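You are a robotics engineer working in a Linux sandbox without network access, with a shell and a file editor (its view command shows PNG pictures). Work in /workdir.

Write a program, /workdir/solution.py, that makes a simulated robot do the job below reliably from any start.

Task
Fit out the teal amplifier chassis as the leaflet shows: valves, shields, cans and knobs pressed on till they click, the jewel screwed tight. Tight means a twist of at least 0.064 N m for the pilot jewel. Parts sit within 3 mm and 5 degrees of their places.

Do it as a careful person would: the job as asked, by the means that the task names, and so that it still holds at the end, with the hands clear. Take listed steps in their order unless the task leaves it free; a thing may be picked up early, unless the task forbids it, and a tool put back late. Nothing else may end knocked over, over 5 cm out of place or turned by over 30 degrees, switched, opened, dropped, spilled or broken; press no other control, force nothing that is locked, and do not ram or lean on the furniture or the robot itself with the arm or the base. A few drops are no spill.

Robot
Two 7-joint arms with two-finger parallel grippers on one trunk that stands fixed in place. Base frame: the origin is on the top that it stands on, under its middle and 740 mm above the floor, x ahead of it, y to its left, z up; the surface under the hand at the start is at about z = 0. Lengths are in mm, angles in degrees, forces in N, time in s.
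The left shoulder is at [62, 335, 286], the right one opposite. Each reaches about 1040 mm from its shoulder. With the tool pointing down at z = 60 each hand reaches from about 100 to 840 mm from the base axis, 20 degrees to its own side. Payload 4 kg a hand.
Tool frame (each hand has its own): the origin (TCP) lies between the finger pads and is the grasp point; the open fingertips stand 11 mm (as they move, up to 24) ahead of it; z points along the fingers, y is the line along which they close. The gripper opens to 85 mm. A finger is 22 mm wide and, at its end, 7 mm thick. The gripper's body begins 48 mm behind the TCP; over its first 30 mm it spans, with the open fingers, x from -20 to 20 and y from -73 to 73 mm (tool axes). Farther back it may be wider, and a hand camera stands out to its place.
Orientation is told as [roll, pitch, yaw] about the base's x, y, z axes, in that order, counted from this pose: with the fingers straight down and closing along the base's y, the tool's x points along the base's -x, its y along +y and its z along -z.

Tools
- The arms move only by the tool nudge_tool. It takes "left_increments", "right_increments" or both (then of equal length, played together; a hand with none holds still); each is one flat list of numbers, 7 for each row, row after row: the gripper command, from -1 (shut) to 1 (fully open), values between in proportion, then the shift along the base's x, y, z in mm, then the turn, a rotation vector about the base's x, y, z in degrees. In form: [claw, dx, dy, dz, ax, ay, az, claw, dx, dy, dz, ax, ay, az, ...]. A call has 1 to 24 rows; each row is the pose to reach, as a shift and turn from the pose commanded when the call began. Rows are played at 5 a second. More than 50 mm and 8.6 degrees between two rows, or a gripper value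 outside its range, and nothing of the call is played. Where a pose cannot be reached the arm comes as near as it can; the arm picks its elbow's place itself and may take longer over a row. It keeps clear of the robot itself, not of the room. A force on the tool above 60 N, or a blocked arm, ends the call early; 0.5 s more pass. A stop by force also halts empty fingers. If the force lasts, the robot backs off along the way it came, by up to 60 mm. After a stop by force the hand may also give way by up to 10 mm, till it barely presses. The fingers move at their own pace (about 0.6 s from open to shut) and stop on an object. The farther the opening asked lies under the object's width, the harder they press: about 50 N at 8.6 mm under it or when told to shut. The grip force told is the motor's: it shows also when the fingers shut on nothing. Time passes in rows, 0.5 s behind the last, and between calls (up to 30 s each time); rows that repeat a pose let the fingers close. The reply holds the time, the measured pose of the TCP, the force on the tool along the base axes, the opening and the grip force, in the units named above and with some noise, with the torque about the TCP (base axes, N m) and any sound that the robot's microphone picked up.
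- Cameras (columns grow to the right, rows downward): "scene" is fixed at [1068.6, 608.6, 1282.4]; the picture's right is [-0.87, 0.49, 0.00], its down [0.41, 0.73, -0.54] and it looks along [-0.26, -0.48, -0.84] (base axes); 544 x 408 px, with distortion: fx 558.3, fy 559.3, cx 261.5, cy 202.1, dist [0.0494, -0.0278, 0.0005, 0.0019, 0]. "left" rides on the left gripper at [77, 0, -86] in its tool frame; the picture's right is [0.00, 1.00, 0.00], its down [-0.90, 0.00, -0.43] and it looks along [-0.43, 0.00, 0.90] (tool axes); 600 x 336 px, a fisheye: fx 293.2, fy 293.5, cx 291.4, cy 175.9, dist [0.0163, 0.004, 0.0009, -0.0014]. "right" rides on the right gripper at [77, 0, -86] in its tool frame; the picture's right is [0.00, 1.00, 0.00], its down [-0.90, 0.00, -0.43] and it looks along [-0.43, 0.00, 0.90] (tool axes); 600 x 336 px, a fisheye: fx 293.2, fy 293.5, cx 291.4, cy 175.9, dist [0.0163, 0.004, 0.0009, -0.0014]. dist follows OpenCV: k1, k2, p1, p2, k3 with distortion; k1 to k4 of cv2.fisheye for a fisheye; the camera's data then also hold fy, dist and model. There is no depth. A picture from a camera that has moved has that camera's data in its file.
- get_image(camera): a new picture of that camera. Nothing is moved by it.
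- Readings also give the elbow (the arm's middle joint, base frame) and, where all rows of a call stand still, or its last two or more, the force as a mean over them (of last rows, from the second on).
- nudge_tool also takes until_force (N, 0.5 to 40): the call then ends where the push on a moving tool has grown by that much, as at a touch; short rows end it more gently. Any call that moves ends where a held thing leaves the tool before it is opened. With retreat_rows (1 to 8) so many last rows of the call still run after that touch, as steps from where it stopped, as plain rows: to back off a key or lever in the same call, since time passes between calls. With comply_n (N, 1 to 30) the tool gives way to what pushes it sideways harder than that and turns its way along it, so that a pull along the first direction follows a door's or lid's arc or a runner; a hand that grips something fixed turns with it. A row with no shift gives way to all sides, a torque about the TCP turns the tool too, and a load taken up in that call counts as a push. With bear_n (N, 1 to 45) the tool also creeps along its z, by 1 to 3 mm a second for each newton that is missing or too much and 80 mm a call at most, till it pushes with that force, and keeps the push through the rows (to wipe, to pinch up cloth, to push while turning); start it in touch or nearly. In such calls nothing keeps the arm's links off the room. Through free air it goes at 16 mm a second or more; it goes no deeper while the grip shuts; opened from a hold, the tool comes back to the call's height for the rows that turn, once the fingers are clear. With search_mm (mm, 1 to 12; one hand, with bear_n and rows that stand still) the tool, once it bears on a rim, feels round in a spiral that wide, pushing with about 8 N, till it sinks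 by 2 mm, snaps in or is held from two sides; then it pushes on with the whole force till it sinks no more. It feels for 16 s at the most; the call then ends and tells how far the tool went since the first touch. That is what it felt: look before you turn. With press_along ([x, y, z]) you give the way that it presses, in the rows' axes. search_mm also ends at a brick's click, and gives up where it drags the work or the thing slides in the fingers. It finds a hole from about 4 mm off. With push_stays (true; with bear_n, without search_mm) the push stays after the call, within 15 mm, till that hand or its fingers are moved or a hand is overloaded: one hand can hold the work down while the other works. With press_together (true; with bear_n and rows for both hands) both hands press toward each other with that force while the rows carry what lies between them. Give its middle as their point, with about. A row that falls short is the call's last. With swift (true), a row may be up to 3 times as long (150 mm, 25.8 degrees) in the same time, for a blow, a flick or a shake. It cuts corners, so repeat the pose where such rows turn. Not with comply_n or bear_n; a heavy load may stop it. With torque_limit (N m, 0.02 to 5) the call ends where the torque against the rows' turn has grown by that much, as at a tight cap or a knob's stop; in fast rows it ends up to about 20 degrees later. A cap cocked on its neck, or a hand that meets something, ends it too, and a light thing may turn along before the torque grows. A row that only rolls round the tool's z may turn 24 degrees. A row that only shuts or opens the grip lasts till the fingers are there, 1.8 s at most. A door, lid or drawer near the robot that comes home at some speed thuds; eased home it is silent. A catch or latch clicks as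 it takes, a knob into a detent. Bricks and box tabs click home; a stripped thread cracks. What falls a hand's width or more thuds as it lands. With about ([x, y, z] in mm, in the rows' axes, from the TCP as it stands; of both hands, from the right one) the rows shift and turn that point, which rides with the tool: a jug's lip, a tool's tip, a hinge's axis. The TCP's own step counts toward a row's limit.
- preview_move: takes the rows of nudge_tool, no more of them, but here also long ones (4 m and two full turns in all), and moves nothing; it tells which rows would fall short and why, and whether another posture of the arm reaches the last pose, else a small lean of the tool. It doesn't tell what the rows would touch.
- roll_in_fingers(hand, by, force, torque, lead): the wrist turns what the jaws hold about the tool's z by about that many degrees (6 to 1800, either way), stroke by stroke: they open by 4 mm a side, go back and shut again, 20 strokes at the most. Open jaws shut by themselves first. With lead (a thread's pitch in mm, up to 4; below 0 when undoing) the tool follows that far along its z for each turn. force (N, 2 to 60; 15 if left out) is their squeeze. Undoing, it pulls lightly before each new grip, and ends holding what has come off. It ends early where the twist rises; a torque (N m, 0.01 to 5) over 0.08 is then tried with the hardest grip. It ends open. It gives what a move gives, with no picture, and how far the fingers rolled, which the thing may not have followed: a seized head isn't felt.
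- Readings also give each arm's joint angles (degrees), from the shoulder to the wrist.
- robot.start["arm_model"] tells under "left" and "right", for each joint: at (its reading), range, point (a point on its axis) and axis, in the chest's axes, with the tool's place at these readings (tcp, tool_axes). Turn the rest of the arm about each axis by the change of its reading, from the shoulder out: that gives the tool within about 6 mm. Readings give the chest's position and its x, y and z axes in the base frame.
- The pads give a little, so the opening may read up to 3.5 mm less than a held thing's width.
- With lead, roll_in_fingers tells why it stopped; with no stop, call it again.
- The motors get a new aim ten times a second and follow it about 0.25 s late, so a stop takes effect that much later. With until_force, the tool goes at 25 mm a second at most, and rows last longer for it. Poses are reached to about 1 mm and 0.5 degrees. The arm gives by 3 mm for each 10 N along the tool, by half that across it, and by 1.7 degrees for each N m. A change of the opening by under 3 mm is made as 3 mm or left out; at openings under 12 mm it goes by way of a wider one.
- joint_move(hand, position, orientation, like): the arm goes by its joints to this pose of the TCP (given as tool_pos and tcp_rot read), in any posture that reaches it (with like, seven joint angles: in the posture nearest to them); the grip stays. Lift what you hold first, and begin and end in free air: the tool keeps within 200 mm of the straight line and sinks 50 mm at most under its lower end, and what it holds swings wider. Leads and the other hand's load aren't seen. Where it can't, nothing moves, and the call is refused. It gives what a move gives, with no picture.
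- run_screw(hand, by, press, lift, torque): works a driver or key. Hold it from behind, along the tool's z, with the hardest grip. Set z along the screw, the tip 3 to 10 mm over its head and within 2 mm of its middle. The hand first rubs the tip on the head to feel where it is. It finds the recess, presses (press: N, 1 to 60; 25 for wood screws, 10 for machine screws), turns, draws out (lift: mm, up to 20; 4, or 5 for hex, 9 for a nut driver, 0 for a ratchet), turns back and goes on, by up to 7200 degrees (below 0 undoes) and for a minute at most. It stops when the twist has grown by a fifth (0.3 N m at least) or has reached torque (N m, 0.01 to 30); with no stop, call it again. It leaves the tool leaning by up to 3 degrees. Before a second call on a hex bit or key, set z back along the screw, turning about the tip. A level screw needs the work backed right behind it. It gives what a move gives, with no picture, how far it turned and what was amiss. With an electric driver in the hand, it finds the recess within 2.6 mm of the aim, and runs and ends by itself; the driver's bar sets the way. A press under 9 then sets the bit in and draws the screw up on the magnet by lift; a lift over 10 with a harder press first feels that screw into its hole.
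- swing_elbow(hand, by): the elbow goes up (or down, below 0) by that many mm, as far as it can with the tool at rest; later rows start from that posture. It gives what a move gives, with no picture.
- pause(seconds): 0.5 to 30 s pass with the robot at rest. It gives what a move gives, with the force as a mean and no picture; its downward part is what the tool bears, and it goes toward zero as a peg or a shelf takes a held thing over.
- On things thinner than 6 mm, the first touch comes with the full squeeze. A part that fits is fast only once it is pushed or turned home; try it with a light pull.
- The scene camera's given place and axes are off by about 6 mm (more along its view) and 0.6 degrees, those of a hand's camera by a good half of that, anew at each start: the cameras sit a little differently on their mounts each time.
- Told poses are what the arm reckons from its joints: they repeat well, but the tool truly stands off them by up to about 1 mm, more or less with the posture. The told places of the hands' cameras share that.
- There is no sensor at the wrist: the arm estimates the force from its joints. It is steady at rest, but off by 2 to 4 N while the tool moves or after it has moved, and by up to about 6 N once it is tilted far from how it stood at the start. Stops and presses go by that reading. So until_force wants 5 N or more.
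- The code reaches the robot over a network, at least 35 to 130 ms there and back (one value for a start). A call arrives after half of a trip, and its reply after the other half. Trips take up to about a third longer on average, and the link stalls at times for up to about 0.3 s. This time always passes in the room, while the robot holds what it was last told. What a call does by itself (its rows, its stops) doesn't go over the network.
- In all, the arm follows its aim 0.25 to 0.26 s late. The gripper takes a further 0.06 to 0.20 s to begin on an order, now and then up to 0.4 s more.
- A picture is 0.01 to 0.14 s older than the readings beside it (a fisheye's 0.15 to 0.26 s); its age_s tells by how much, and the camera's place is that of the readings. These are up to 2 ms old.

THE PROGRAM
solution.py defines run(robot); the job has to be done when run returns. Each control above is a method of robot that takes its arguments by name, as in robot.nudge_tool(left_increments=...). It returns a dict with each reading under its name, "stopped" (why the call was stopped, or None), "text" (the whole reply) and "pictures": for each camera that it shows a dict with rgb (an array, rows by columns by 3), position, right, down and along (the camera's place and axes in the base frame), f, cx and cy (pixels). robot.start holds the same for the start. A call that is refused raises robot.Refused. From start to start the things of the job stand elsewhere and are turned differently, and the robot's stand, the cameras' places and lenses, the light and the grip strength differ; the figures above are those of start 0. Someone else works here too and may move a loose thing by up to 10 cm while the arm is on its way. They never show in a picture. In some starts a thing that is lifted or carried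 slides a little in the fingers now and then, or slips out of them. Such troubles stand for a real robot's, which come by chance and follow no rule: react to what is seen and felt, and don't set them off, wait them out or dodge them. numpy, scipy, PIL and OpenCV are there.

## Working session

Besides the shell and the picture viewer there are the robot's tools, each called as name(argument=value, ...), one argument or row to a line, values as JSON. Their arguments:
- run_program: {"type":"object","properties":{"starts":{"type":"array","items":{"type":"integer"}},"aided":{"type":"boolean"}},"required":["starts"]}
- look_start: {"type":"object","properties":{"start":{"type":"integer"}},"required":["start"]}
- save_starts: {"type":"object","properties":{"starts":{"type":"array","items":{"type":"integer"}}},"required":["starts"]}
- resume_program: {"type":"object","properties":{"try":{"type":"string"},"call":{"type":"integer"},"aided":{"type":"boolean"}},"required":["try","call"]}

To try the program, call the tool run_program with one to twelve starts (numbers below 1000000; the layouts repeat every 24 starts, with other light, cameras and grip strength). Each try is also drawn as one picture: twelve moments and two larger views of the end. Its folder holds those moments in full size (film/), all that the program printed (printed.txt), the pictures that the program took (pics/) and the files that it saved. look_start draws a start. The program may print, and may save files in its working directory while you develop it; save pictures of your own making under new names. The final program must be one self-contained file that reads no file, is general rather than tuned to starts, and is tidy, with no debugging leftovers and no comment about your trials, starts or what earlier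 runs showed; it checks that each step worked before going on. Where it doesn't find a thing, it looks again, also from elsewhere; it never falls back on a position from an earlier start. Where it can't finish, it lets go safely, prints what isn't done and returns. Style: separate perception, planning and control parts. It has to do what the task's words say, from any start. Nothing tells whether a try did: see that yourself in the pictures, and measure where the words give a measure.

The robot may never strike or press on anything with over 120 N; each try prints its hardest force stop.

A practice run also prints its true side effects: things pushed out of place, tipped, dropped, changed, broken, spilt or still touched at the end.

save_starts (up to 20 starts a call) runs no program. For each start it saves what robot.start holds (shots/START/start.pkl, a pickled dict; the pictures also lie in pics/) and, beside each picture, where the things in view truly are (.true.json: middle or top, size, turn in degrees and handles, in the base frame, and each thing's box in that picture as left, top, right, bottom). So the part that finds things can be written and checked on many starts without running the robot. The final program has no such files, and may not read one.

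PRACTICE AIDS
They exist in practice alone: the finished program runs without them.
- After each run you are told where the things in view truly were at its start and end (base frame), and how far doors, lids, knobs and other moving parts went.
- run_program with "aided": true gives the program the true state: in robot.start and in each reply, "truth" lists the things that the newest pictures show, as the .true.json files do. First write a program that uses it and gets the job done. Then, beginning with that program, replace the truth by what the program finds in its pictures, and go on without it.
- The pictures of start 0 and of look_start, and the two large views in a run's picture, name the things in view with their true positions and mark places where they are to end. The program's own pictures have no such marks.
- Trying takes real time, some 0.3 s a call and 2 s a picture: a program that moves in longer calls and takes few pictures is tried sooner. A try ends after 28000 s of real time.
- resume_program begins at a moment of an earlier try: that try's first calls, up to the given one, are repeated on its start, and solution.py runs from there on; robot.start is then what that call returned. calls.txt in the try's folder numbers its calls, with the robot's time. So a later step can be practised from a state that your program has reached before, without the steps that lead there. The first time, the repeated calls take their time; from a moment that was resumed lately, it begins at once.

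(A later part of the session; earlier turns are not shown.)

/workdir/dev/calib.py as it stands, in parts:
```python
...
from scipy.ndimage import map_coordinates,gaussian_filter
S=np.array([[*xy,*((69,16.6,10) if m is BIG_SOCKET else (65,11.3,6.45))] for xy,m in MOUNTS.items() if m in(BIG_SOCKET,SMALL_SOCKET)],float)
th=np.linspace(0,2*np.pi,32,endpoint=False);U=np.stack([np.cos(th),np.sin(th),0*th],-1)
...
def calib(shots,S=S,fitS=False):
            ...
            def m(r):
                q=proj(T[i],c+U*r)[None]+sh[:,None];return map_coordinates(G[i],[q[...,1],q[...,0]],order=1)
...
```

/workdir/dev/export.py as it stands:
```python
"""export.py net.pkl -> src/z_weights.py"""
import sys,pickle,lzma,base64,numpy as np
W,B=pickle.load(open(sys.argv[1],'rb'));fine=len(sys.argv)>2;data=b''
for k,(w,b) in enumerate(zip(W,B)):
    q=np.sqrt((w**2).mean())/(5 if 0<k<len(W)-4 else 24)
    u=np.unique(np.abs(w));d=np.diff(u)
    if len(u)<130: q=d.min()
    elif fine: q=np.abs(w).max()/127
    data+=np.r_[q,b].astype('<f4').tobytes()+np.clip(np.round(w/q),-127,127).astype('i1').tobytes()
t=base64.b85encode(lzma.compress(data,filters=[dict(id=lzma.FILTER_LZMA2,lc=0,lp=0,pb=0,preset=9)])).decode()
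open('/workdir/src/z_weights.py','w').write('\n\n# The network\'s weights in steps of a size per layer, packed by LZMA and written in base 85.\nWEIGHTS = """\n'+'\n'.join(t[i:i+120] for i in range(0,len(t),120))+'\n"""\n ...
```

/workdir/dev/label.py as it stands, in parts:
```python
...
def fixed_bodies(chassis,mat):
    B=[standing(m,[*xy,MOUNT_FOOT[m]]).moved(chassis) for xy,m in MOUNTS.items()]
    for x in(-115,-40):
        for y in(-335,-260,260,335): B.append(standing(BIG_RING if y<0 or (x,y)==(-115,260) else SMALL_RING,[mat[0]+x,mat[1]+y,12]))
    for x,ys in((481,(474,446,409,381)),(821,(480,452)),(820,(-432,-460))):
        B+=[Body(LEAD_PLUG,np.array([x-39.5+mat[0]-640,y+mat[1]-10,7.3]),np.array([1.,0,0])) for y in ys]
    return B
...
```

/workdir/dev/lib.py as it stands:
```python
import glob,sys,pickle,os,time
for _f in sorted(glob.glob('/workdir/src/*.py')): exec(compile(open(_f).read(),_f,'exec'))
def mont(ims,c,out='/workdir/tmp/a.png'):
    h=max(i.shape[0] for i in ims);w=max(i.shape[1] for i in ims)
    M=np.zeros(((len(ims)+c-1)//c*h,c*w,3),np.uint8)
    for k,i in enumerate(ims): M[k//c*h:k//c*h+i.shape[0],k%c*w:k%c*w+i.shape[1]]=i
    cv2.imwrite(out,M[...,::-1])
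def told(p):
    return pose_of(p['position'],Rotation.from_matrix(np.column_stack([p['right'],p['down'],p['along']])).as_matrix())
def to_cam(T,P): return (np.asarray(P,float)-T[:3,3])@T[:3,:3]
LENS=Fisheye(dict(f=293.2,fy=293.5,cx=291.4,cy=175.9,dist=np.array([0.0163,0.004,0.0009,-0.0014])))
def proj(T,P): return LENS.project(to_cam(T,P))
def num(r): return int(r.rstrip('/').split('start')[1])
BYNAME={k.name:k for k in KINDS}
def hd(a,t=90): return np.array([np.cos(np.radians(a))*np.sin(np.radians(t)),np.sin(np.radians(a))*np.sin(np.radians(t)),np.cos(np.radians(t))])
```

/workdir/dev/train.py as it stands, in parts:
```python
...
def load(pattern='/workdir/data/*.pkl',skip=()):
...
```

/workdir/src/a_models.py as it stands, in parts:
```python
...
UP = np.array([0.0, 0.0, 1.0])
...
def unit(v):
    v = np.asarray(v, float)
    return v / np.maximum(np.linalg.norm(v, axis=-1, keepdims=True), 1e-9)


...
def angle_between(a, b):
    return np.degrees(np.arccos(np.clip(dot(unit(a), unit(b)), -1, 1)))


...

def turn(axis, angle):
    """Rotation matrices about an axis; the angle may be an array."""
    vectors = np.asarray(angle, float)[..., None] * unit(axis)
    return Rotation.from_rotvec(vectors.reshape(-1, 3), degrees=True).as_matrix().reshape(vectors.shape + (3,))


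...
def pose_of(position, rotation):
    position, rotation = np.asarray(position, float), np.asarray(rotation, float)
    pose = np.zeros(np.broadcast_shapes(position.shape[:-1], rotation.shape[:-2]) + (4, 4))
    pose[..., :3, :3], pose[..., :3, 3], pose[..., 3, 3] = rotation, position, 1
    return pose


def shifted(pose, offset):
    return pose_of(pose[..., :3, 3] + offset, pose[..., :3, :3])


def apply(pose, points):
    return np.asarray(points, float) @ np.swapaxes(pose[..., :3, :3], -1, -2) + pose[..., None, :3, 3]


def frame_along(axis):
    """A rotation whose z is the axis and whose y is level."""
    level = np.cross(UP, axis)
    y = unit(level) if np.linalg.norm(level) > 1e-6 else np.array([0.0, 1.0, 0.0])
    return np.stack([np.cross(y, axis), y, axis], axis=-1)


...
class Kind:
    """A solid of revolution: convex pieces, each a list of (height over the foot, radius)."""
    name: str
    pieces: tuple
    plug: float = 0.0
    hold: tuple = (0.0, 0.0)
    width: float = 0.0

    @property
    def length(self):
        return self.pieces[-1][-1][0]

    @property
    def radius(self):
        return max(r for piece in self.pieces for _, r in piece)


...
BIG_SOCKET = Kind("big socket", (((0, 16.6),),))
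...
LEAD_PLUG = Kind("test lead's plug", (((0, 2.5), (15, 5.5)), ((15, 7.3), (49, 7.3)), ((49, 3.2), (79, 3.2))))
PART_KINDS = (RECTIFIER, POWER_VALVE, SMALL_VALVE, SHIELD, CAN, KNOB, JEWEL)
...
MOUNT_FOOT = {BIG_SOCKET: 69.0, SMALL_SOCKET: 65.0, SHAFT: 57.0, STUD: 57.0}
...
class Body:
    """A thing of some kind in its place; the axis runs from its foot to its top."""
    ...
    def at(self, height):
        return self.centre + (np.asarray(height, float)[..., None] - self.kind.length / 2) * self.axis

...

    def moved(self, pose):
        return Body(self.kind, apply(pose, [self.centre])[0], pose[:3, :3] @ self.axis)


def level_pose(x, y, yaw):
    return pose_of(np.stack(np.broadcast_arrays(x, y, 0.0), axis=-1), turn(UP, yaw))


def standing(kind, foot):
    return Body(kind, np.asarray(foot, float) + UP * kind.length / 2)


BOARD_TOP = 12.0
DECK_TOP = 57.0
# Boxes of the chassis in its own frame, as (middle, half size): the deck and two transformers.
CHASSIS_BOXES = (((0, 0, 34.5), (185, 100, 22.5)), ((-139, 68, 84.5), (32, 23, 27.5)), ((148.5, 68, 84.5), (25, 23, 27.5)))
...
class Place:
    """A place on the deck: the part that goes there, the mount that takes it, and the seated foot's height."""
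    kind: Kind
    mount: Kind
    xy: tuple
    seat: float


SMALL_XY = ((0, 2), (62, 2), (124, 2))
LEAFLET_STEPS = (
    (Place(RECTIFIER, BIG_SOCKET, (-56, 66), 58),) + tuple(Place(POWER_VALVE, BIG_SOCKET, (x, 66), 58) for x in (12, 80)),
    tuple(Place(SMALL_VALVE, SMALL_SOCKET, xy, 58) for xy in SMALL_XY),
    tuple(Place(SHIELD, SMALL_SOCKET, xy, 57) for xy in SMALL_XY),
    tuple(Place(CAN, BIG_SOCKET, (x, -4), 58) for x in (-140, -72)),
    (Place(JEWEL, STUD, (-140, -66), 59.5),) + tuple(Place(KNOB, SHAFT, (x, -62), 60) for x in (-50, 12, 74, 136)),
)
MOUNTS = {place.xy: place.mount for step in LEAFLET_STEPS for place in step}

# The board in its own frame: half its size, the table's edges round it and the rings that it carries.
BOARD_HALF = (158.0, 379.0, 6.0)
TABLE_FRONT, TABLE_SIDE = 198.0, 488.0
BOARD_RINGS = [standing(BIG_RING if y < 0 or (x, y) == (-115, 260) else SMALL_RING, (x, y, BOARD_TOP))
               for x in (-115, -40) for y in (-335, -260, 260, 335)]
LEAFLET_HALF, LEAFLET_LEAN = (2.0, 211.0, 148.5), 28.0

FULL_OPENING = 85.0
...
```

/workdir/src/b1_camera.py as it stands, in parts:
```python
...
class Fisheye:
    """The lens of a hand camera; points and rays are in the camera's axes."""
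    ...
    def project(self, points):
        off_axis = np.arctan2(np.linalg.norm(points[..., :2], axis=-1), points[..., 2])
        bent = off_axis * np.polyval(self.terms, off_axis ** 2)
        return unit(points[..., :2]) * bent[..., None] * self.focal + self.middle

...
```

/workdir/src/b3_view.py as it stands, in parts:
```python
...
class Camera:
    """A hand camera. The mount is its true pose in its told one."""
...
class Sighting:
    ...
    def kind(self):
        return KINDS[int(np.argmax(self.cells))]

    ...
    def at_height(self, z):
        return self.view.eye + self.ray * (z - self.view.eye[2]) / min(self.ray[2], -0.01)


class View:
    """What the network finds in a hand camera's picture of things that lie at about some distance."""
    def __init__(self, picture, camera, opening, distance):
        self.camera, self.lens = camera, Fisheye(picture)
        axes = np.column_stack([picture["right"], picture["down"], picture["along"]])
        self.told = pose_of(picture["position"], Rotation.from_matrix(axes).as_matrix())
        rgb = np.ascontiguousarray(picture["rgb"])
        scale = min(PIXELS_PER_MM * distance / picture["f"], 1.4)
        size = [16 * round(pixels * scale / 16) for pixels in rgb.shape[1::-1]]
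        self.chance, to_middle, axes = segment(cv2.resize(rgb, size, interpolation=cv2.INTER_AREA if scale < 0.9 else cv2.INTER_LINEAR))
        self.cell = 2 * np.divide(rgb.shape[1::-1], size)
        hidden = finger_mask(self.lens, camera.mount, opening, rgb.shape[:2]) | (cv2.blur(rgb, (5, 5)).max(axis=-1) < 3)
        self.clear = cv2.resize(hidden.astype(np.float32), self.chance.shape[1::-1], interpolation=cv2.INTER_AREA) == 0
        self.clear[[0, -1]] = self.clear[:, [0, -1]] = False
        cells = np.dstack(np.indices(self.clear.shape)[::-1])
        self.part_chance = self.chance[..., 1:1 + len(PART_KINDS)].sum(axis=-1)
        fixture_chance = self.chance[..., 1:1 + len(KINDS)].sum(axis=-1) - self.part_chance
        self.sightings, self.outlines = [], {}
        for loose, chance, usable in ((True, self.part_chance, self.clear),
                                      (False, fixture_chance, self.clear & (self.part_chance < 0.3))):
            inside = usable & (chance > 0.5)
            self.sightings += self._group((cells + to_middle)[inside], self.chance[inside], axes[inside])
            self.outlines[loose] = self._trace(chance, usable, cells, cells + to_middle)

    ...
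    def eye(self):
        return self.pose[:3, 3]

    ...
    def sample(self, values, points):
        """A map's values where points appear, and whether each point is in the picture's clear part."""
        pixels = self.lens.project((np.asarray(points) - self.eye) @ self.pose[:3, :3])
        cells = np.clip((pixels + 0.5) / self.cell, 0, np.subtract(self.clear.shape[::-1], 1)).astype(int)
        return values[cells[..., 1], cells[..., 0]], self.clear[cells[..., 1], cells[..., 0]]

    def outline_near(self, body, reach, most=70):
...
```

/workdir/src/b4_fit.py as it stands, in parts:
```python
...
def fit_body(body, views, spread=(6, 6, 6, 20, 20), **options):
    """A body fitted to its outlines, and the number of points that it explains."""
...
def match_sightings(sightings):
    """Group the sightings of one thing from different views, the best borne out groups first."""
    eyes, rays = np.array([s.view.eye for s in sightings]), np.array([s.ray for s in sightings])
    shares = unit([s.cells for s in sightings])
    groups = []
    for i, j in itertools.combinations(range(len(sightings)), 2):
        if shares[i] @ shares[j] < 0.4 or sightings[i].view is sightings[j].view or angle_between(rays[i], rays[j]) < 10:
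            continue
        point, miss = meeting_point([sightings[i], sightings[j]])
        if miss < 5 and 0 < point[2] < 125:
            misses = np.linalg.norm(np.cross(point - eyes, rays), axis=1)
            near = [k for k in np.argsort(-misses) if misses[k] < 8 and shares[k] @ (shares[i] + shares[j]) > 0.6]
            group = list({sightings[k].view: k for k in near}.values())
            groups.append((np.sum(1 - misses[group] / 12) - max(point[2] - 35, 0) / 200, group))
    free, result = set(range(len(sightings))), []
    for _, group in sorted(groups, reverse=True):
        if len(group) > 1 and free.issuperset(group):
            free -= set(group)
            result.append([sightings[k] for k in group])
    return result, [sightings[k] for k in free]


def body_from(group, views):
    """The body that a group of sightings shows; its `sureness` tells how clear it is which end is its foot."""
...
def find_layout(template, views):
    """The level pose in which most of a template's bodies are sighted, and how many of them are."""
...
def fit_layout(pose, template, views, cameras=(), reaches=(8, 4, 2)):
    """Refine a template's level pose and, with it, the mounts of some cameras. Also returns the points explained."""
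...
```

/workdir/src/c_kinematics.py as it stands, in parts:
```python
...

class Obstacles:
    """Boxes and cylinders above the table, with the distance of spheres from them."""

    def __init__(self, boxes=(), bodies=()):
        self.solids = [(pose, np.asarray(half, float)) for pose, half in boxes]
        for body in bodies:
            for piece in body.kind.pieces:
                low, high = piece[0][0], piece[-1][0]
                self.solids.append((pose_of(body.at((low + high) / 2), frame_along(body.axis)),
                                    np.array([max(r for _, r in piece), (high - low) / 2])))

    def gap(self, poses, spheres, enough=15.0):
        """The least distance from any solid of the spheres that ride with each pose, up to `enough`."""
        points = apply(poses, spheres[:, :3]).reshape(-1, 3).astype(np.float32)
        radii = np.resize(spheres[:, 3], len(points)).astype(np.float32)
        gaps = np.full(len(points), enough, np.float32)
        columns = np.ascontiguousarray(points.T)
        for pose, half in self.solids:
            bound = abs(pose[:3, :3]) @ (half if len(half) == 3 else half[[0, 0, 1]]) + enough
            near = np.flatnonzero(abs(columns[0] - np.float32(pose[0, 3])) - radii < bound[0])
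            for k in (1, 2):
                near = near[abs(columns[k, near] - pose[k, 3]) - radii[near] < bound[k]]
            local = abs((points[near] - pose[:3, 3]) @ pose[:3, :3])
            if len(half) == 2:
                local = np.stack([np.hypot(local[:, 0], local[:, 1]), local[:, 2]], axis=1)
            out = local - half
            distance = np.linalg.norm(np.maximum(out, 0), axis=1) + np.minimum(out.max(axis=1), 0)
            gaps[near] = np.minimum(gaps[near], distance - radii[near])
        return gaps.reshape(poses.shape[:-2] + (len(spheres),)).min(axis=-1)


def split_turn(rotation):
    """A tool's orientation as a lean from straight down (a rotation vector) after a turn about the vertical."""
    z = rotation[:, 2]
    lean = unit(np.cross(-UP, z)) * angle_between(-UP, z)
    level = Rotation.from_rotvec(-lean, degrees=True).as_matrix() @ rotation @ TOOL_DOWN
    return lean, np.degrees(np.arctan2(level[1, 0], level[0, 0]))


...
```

```bash
cd /workdir
python3 - <<'E'
import pickle,numpy as np
print(pickle.load(open('tmp/matshift.pkl','rb')))
L=pickle.load(open('tmp/leaflet.pkl','rb'));print({k:np.round(v).tolist() for k,v in (L.items() if hasattr(L,'items') else enumerate(L))})
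s=pickle.load(open('shots/0/start.pkl','rb'));print(s.keys());print(s['arm_model']['left']['range'])
E
tail -2 nets/n4.log; cat runs/009_start*/printed.txt | tail -30
```

```text
{0: (-50, -50), 1: (-50, -50), 2: (50, 50), 3: (0, 0), 4: (0, 0), 5: (0, 0), 6: (0, 0), 7: (0, 50), 8: (0, 0), 9: (50, 50), 10: (-50, 50), 11: (0, 0), 12: (-50, -50), 13: (-50, -50), 14: (-50, -50), 15: (0, 0), 16: (50, 50), 17: (-50, -50), 18: (0, 0), 19: (0, -50), 20: (-50, -50), 21: (0, -50), 22: (-50, -50), 23: (0, 0)}
{0: [316.0, -46.0, -7.0, 425.0, 297.0, 28.0], 1: [354.0, -40.0, 0.0, 421.0, 297.0, 28.0], 2: [413.0, 99.0, 11.0, 425.0, 296.0, 27.0], 3: [378.0, 36.0, 2.0, 423.0, 297.0, 28.0], 4: [393.0, 77.0, -3.0, 420.0, 297.0, 26.0], 5: [397.0, 95.0, -3.0, 420.0, 296.0, 29.0], 6: [373.0, 79.0, 4.0, 420.0, 297.0, 28.0], 7: [393.0, 176.0, 14.0, 425.0, 296.0, 28.0], 8: [374.0, 112.0, 12.0, 421.0, 297.0, 27.0], 9: [401.0, 67.0, 8.0, 422.0, 297.0, 25.0], 10: [386.0, 178.0, -0.0, 421.0, 296.0, 28.0], 11: [380.0, 27.0, -21.0, 414.0, 298.0, 25.0], 12: [348.0, 57.0, -1.0, 420.0, 297.0, 27.0], 13: [345.0, 71.0, 10.0, 421.0, 297.0, 27.0], 14: [311.0, 54.0, 17.0, 420.0, 297.0, 26.0], 15: [410.0, 13.0, -3.0, 421.0, 296.0, 28.0], 16: [424.0, -29.0, -1.0, 424.0, 296.0, 28.0], 17: [315.0, 23.0, -1.0, 422.0, 297.0, 27.0], 18: [392.0, 45.0, -1.0, 422.0, 297.0, 28.0], 19: [362.0, -26.0, -4.0, 426.0, 297.0, 26.0], 20: [335.0, -20.0, -1.0, 423.0, 296.0, 27.0], 21: [397.0, 14.0, -12.0, 421.0, 297.0, 26.0], 22: [303.0, -18.0, 14.0, 425.0, 296.0, 25.0], 23: [398.0, 5.0, -9.0, 421.0, 296.0, 27.0]}
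dict_keys(['stopped', 'text', 'time', 'left_tool_pos', 'left_tcp_rot', 'left_force', 'left_ft_torque', 'left_width', 'left_gripper_force', 'left_joint angles', 'left_elbow', 'right_tool_pos', 'right_tcp_rot', 'right_force', 'right_ft_torque', 'right_width', 'right_gripper_force', 'right_joint angles', 'right_elbow', 'chest position', 'chest axes', 'pictures', 'arm_model'])
[[-175.0, 175.0], [-126.0, 126.0], [-175.0, 175.0], [2.0, 145.0], [-175.0, 175.0], [-117.0, 117.0], [-175.0, 175.0]]
2000 753 ce 0.4870 off 5.35 axis 0.586
2250 830 ce 0.4802 off 5.28 axis 0.564
[]
grip t 15.2 [616.6, -260.7, 39.1] [0.1, 0.0, -120.2] F [-1.1, -1.8, 1.9] w 22.8 g 49.9
above t 22.4 [459.6, -72.9, 99.9] [0.1, 0.0, -120.2] F [0.6, -0.4, 1.5] w 22.8 g 49.4
  touch t 24.1 [459.7, -72.1, 95.0] [0.0, -0.1, -120.2] F [-0.4, -0.3, 2.5] w 22.8 g 49.5 stopped in row 5 (right hand): the force on the tool changed by as much as was asked; the 
  search t 41.7 [459.2, -72.7, 89.9] [-0.1, 1.7, -119.9] F [0.6, 1.8, 7.6] w 22.8 g 49.5 the right tool went since the first touch: [-0.3, -0.5, -0.4]
roll t 50.8 [457.2, -76.2, 85.5] [-0.1, -1.1, 60.0] F [0.5, -1.7, 0.5] w 34.4 g 0.1 fingers rolled: 180.0 strokes: 2
[0.13, 0.09, 0.05] [51.9, 38.9, 30.4, 101.1, -26.9, 46.3, -128.4] None
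[]
roll t 68.7 [458.9, -72.8, 84.8] [-0.4, -1.4, 59.7] F [0.6, 0.1, 0.4] w 34.0 g 0.1 fingers rolled: 180.0 strokes: 2
[-0.25, 0.14, 0.12] [54.0, 39.7, 33.2, 101.0, -29.3, 46.7, -127.0] None
[]
roll t 86.6 [458.9, -72.5, 84.4] [-0.7, -1.2, 59.6] F [0.6, -1.4, 0.1] w 33.2 g 0.1 fingers rolled: 180.0 strokes: 2
[-0.07, -0.24, 0.12] [54.7, 40.0, 34.1, 101.0, -29.7, 46.8, -127.0] None
[]
roll t 104.8 [459.0, -72.1, 84.2] [-0.9, -1.5, 59.9] F [0.5, -0.1, 1.9] w 32.4 g 0.1 fingers rolled: 180.0 strokes: 2
[-0.12, 0.13, -0.02] [55.0, 39.9, 34.3, 101.3, -30.1, 46.3, -126.4] None
[]
roll t 132.6 [458.7, -72.3, 84.1] [-1.2, -0.2, 105.4] F [-0.7, -0.4, 2.4] w 32.4 g 0.1 fingers rolled: 180.0 strokes: 4
[-0.03, -0.33, -0.07] [47.4, 37.9, 22.2, 100.5, -19.3, 44.1, -90.3] None
[]
roll t 157.8 [458.6, -72.6, 83.5] [-0.8, 1.2, 162.3] F [0.8, 0.1, 2.7] w 33.6 g 0.1 fingers rolled: 134.0 strokes: 4 stopped: the twist at the wrist rose to the torque asked for
[-0.07, -0.03, 0.01] [37.3, 36.8, 6.6, 100.3, -5.4, 41.9, -45.7] the twist at the wrist rose to the torque asked for
[]
roll t 168.7 [458.8, -72.6, 83.3] [-0.7, 1.2, 161.6] F [-0.4, -1.1, -0.1] w 32.8 g 0.1 fingers rolled: 1.0 strokes: 2 stopped: the twist at the wrist rose to the torque asked for
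[0.02, -0.12, -0.02] [37.6, 36.9, 6.9, 100.1, -5.5, 42.0, -46.4] the twist at the wrist rose to the torque asked for
[]
```

```bash
cd /workdir && python3 - <<'E'
import re
p='src/a_models.py';s=open(p).read()
s=s.replace('''    def moved(self, pose):
        return Body(''','''    @property
    def frame(self):
        return pose_of(self.centre, frame_along(self.axis))

    def moved(self, pose):
        return Body(''')
s=s.replace('''def standing(kind, foot):
    return Body(kind, np.asarray(foot, float) + UP * kind.length / 2)
''','''def standing(kind, foot):
    return Body(kind, np.asarray(foot, float) + UP * kind.length / 2)


def lying(kind, point, heading):
    return Body(kind, np.asarray(point, float) + UP * kind.width / 2, turn(UP, heading)[:, 0])
''')
s=s.replace('''    xy: tuple
    seat: float
''','''    xy: tuple
    seat: float

    @property
    def seated(self):
        return standing(self.kind, (*self.xy, self.seat))
''')
s=s.replace('''MOUNTS = {place.xy: place.mount for step in LEAFLET_STEPS for place in step}
''','''MOUNTS = {place.xy: standing(place.mount, (*place.xy, MOUNT_FOOT[place.mount])) for step in LEAFLET_STEPS for place in step}
''')
s=s.replace('''# The board in its own frame: half its size, the table's edges round it and the rings that it carries.
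BOARD_HALF = (158.0, 379.0, 6.0)
TABLE_FRONT, TABLE_SIDE = 198.0, 488.0
''','''# The board in its own frame: half its size and the rings that it carries.
BOARD_HALF = (158.0, 379.0, 6.0)
''')
s=s.replace('''LEAFLET_HALF, LEAFLET_LEAN = (2.0, 211.0, 148.5), 28.0
''','''LEAFLET_HALF, LEAFLET_LEAN = (6.0, 211.0, 148.5), 27.0
LEAD_THICKNESS = 4.0
''')
open(p,'w').write(s)
for p in ('dev/label.py','dev/calib.py','tmp/t2.py'):
    s=open(p).read()
    s=s.replace("[standing(m,[*xy,MOUNT_FOOT[m]]).moved(chassis) for xy,m in MOUNTS.items()]","[m.moved(chassis) for m in MOUNTS.values()]")
    s=s.replace("if m is BIG_SOCKET else (65,11.3,6.45))] for xy,m in MOUNTS.items() if m in(","if m.kind is BIG_SOCKET else (65,11.3,6.45))] for xy,m in MOUNTS.items() if m.kind in(")
    s=s.replace("[standing(m,[*xy,MOUNT_FOOT[m]]) for xy,m in MOUNTS.items()]","list(MOUNTS.values())")
    open(p,'w').write(s)
p='src/b3_view.py';s=open(p).read()
s=s.replace('''        self.camera, self.lens = camera, Fisheye(picture)
''','''        self.camera, self.lens, self.range = camera, Fisheye(picture), 1.7 * distance
''')
s=s.replace('''        """A map's values where points appear, and whether each point is in the picture's clear part."""
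        pixels = self.lens.project((np.asarray(points) - self.eye) @ self.pose[:3, :3])
        cells = np.clip((pixels + 0.5) / self.cell, 0, np.subtract(self.clear.shape[::-1], 1)).astype(int)
        return values[cells[..., 1], cells[..., 0]], self.clear[cells[..., 1], cells[..., 0]]
''','''        """A map's values where points appear, and whether each point is within range and in the picture's clear part."""
        local = (np.asarray(points) - self.eye) @ self.pose[:3, :3]
        cells = np.clip((self.lens.project(local) + 0.5) / self.cell, 0, np.subtract(self.clear.shape[::-1], 1)).astype(int)
        rows, columns = cells[..., 1], cells[..., 0]
        return values[rows, columns], self.clear[rows, columns] & (np.linalg.norm(local, axis=-1) < self.range)

    def chance_of(self, name):
        return self.chance[..., CLASSES.index(name)]
''')
open(p,'w').write(s)
E
cat > src/b5_bench.py <<'E'


def settle(body, views):
    """A body that nearly stands or lies on the table, the board or the deck is taken to do so exactly."""
    for level in (0, BOARD_TOP, DECK_TOP):
        spot = (*body.centre[:2], level)
        for ideal, turns in ((standing(body.kind, spot), 0.01), (lying(body.kind, spot, heading_of(body.axis)), 10)):
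            if abs(ideal.centre[2] - body.centre[2]) < 2.2 and angle_between(ideal.axis, body.axis) < 2 + 220 / body.kind.length:
                fitted = fit_body(ideal, views, (3, 3, 0.3, 0.01, turns), reaches=(2.5,))[0]
                return Body(body.kind, fitted.centre, fitted.axis, body.sureness, body.evidence)
    return body


def find_leaflet(views):
    """The box of the leaflet, which leans back from an edge on the table."""
    shares = np.array(list(itertools.product([0], *[(-1.12, -0.92, -0.4, 0, 0.4, 0.92, 1.12)] * 2)))
    signs = np.where(abs(shares).max(axis=1) < 1, 1, -1)
    lean = pose_of(np.zeros(3), turn([0, 1, 0], -LEAFLET_LEAN)) @ pose_of(UP * LEAFLET_HALF[2], np.eye(3))
    trials = np.array(list(itertools.product(range(150, 850, 40), range(-400, 401, 50), range(-80, 81, 10))), float)
    for step in (12, 4, 1.5, 0):
        poses = level_pose(*trials.T) @ lean
        points, votes = apply(poses, shares * LEAFLET_HALF), 0
        for view in views:
            chance, shown = view.sample(view.chance_of("leaflet"), points)
            votes = votes + (shown * (chance - 0.3 * (signs > 0))) @ signs
        trials = trials[np.argmax(votes)] + np.array(list(itertools.product(range(-3, 4), repeat=3))) * [step, step, step / 4]
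    return [(poses[np.argmax(votes)], LEAFLET_HALF)] if votes.max() > 12 else []


def find_cloth(views):
    """Boxes, layer upon layer, round the space that the views show to be filled with cloth."""
    columns = np.array(list(itertools.product(range(60, 1000, 15), range(-700, 700, 15))), np.float32)
    boxes = []
    for height in range(15, 230, 30):
        points = np.column_stack([columns, np.full(len(columns), height)])
        chances, shown = np.array([view.sample(view.chance_of("cloth"), points) for view in views]).transpose(1, 0, 2)
        columns = columns[(chances * shown).sum(axis=0) > np.maximum(0.75 * shown.sum(axis=0), 1.3)]
        if len(columns) < 5:
            break
        middle, size, yaw = cv2.minAreaRect(columns)
        boxes.append((pose_of((*middle, height), turn(UP, yaw)), (*np.add(size, 24) / 2, 22)))
    return boxes


class Bench:
    """What is known of the workplace: the poses of chassis and board, the scenery, the loose things and the fitted parts."""

    def __init__(self):
        self.chassis = self.board = None
        self.scenery, self.loose, self.fitted = [], [], []

    def seat(self, place):
        return place.seated.moved(self.chassis)

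    def landmarks(self):
        """What shows at each of the chassis' places, in its own frame."""
        return list({**MOUNTS, **{place.xy: place.seated for place in self.fitted}}.values())

    def chassis_boxes(self):
        return [(self.chassis @ pose_of(middle, np.eye(3)), half) for middle, half in CHASSIS_BOXES]

    def obstacles(self, without=None, floor=True):
        boxes = self.chassis_boxes() + self.scenery
        if floor:
            boxes += [(pose_of((0, 0, LEAD_THICKNESS - 500), np.eye(3)), (2000, 2000, 500)),
                      (shifted(self.board, UP * BOARD_HALF[2]), BOARD_HALF)]
        bodies = [body.moved(self.chassis) for body in self.landmarks()] + [ring.moved(self.board) for ring in BOARD_RINGS]
        return Obstacles(boxes, bodies + [body for body in self.loose if body is not without])

    def locate(self, views):
        """Find the chassis, the board and the scenery in views of the whole bench. False if one of the first two is missing."""
        (chassis, landmarks), (board, rings) = find_layout(self.landmarks(), views), find_layout(BOARD_RINGS, views)
        if landmarks < 7 or rings < 4:
            return False
        self.chassis = fit_layout(chassis, self.landmarks(), views)[0]
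        self.board = fit_layout(board, BOARD_RINGS, views)[0]
        self.scenery = find_leaflet(views) + find_cloth(views)
        return True

    def _backing(self, body, views):
        """For each view that shows a body's place, how well it bears the body out."""
        points = body.at(np.array([0.3, 0.5, 0.7]) * body.kind.length)
        screen, result = Obstacles(self.chassis_boxes() + self.scenery), []
        for view in views:
            chance, shown = view.sample(view.part_chance if body.kind in PART_KINDS else view.chance_of(body.kind), points)
            sight = body.centre + np.arange(15, 150, 8)[:, None] * unit(view.eye - body.centre)
            if shown[1] and screen.distances(sight, 0).min() > 0:
                result.append(chance[shown].mean())
        return result

    def update(self, views):
        """Take in the loose things that the views show, and forget those that they show to be gone. Returns the former."""
        sightings = [s for view in views for s in view.sightings
                     if s.kind in (*PART_KINDS, LEAD_PLUG) and np.linalg.norm(s.at_height(60) - view.eye) < view.range]
        taken = [self.seat(place) for place in self.fitted]
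        found = []
        for group in match_sightings(sightings):
            body = settle(body_from(group, [s.view for s in group]), [s.view for s in group])
            backing = self._backing(body, views)
            if body.evidence > 30 and backing and np.mean(backing) > 0.55 and not any(map(body.overlaps, taken + found)):
                found.append(body)
        for old in self.loose:
            for body in filter(old.overlaps, found):
                if body.kind is old.kind:
                    body.sureness += np.clip(old.sureness, 0, 0.7) * (body.axis @ old.axis)
                    body.axis, body.sureness = np.copysign(1, body.sureness) * body.axis, abs(body.sureness)
        kept = [(old, self._backing(old, views)) for old in self.loose if not any(map(old.overlaps, found))]
        self.loose = found + [old for old, backing in kept if len(backing) < 2 or max(backing) > 0.5]
        return found
E
python3 - <<'E'
p='/workdir/src/a_models.py';s=open(p).read()
s=s.replace('''    def moved(self, pose):
        return Body(''','''    def overlaps(self, other):
        """Whether two bodies lie so deep in each other that they cannot both be there."""
        own, others = (body.at(np.linspace(0.25, 0.75, 7) * body.kind.length) for body in (self, other))
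        return np.linalg.norm(own[:, None] - others, axis=-1).min() < 0.6 * (self.kind.radius + other.kind.radius)

    def moved(self, pose):
        return Body(''')
s=s.replace('''def turn(axis, angle):''','''def heading_of(vector):
    return np.degrees(np.arctan2(vector[..., 1], vector[..., 0]))


def turn(axis, angle):''')
open(p,'w').write(s)
p='/workdir/src/b4_fit.py';s=open(p).read()
s=s.replace("    return result, [sightings[k] for k in free]\n","    return result\n")
open(p,'w').write(s)
p='/workdir/src/c_kinematics.py';s=open(p).read()
a=s.index('class Obstacles');b=s.index('def split_turn')
s=s[:a]+s[b:]
s=s.replace("np.degrees(np.arctan2(level[1, 0], level[0, 0]))","heading_of(level[:, 0])")
open(p,'w').write(s)
p='/workdir/src/a_models.py';s=open(p).read()
s=s.replace('''BOARD_TOP = 12.0
''','''class Obstacles:
    """Boxes, given as (pose, half size), and bodies, with the distance of spheres from them."""

    def __init__(self, boxes=(), bodies=()):
        self.solids = [(pose, np.asarray(half, float)) for pose, half in boxes]
        for body in bodies:
            for piece in body.kind.pieces:
                low, high = piece[0][0], piece[-1][0]
                self.solids.append((pose_of(body.at((low + high) / 2), frame_along(body.axis)),
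                                    np.array([max(r for _, r in piece), (high - low) / 2])))

    def distances(self, centres, radii, enough=15.0):
        """Each sphere's distance from the nearest solid, up to `enough`."""
        points = np.ascontiguousarray(centres.reshape(-1, 3).T, np.float32)
        radii = np.broadcast_to(radii, centres.shape[:-1]).astype(np.float32).ravel()
        result = np.full(len(radii), enough, np.float32)
        low, high = (points - radii).min(axis=1, initial=np.inf), (points + radii).max(axis=1, initial=-np.inf)
        for pose, half in self.solids:
            middle, bound = pose[:3, 3], abs(pose[:3, :3]) @ (half if len(half) == 3 else half[[0, 0, 1]]) + enough
            if np.all(middle + bound > low) and np.all(middle - bound < high):
                near = np.flatnonzero(points[2] - radii < np.float32(middle[2] + bound[2]))
                for k in (0, 1):
                    near = near[abs(points[k, near] - middle[k]) - radii[near] < bound[k]]
                local = abs(pose[:3, :3].T @ (points[:, near] - middle[:, None]))
                out = (local if len(half) == 3 else np.array([np.hypot(*local[:2]), local[2]])) - half[:, None]
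                distance = np.linalg.norm(np.maximum(out, 0), axis=0) + np.minimum(out.max(axis=0), 0)
                result[near] = np.minimum(result[near], distance - radii[near])
        return result.reshape(centres.shape[:-1])

    def gap(self, poses, spheres, enough=15.0):
        """For each pose, the least distance of the spheres (x, y, z, radius) that ride with it."""
        return self.distances(apply(poses, spheres[:, :3]), spheres[:, 3], enough).min(axis=-1)


BOARD_TOP = 12.0
''',1)
open(p,'w').write(s)
E
cp nets/n4.pkl nets/n4a.pkl && python3 dev/export.py nets/n4a.pkl fine
cat > tmp/t2.py <<'E'
import sys;sys.path.insert(0,'/workdir/dev')
from lib import *
np.set_printoptions(suppress=True,precision=1,linewidth=180)
S=pickle.load(open('tmp/scenes.pkl','rb'));L=pickle.load(open('tmp/leaflet.pkl','rb'));MS=pickle.load(open('tmp/matshift.pkl','rb'))
for r in sys.argv[1:]:
    sh=pickle.load(open(r+'/shots.pkl','rb'));c=pickle.load(open(r+'/cal.pkl','rb'));n=num(r)%24
    cams={s:Camera(c['mount'][s]) for s in('left','right')}
    views=[View(s,cams[s['side']],s['width'],(s['position'][2]-30)/-s['along'][2]) for s in sh]
    b=Bench();t=time.time();print(b.locate(views),time.time()-t,b.board[:2,3],MS[n],L[n])
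    for p,h in b.scenery: print(apply(p,[[0,0,-h[2]]])[0],heading_of(p[:3,0]).round(),np.array(h))
    t=time.time();b.update(views);print(time.time()-t)
    for q in b.loose:
        k,p,a,sure=min(S[n],key=lambda s:np.linalg.norm(s[1]-q.centre))
        print(f'{q.kind.name:18}{k:16}',q.centre-p,int(angle_between(a,q.axis)),int(q.tilt),round(q.sureness,1),q.evidence,sure)
E
python3 tmp/t2.py runs/011_start5; tail -1 nets/n4.log
```

```text
116415
True 5.805109977722168 [641.7  11.2] (0, 0) [396.7  94.7  -3.2 420.1 296.1  29.1]
[401.   90.5   0. ] -3.0 [  6.  211.  148.5]
[ 337.8 -387.8   -7. ] 7.0 [101.3  86.4  22. ]
[ 337.5 -392.5   23. ] 90.0 [79.5 94.5 22. ]
[ 345.  -377.5   53. ] 90.0 [64.5 72.  22. ]
[ 352.5 -377.5   83. ] 18.0 [73.7 35.7 22. ]
[ 337.5 -392.5  113. ] 90.0 [19.5 49.5 22. ]
2.393618583679199
capacitor can     capacitor can    [1.  1.2 0.3] 6 89 9.0 613 True
small valve       small valve      [ 1.  -0.7  0.1] 2 89 10.5 482 True
valve shield      valve shield     [ 1.1 -0.   0.4] 0 89 5.3 541 True
control knob      control knob     [ 0.3 -0.8  0.8] 0 0 13.3 541 True
rectifier valve   rectifier valve  [ 2.8  1.2 -0.2] 3 107 10.2 597 True
control knob      control knob     [ 1.  -0.6  0.3] 0 0 11.0 492 True
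pilot jewel       pilot jewel      [-0.6 -0.1 -0.1] 0 0 10.7 405 True
power valve       power valve      [2.1 1.2 0.4] 1 90 10.4 514 True
valve shield      valve shield     [2.1 1.3 0.5] 179 90 1.5 612 True
control knob      control knob     [ 1.5  1.3 -0.1] 0 0 11.1 534 True
small valve       small valve      [ 0.9 -2.   0.6] 0 90 11.0 469 True
power valve       power valve      [ 1.2 -1.5 -1.3] 0 0 9.3 445 True
capacitor can     capacitor can    [ 0.8  1.  -0.2] 3 90 10.5 580 True
valve shield      valve shield     [2.4 0.6 0.2] 179 89 0.1 347 True
control knob      control knob     [ 1.5  1.3 -0.1] 0 0 9.7 449 True
test lead's plug  small valve      [-76.2  63.  -11.9] 29 78 9.0 298 True
small valve       small valve      [ 1.1 -1.4 -0.1] 1 90 5.6 327 True
test lead's plug  small valve      [68.9 32.9  6.3] 9 84 6.0 307 True
test lead's plug  small valve      [-73.5  -0.2 -12.1] 31 81 6.6 236 True
test lead's plug  control knob     [ 68.  -60.2  -4.4] 92 92 5.8 369 True
test lead's plug  control knob     [ 67.7 -32.   -3.9] 91 91 6.0 345 True
test lead's plug  small valve      [-79.2  90.9 -14.9] 31 86 6.4 225 True
test lead's plug  small valve      [-75.7  27.3 -15.8] 29 87 5.0 268 True
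test lead's plug  small valve      [69.4 64.  -4.4] 10 92 3.9 195 True
pilot jewel       valve shield     [-190.  -178.5   89.4] 61 31 1.4 116 True
2500 914 ce 0.4830 off 5.29 axis 0.555
```

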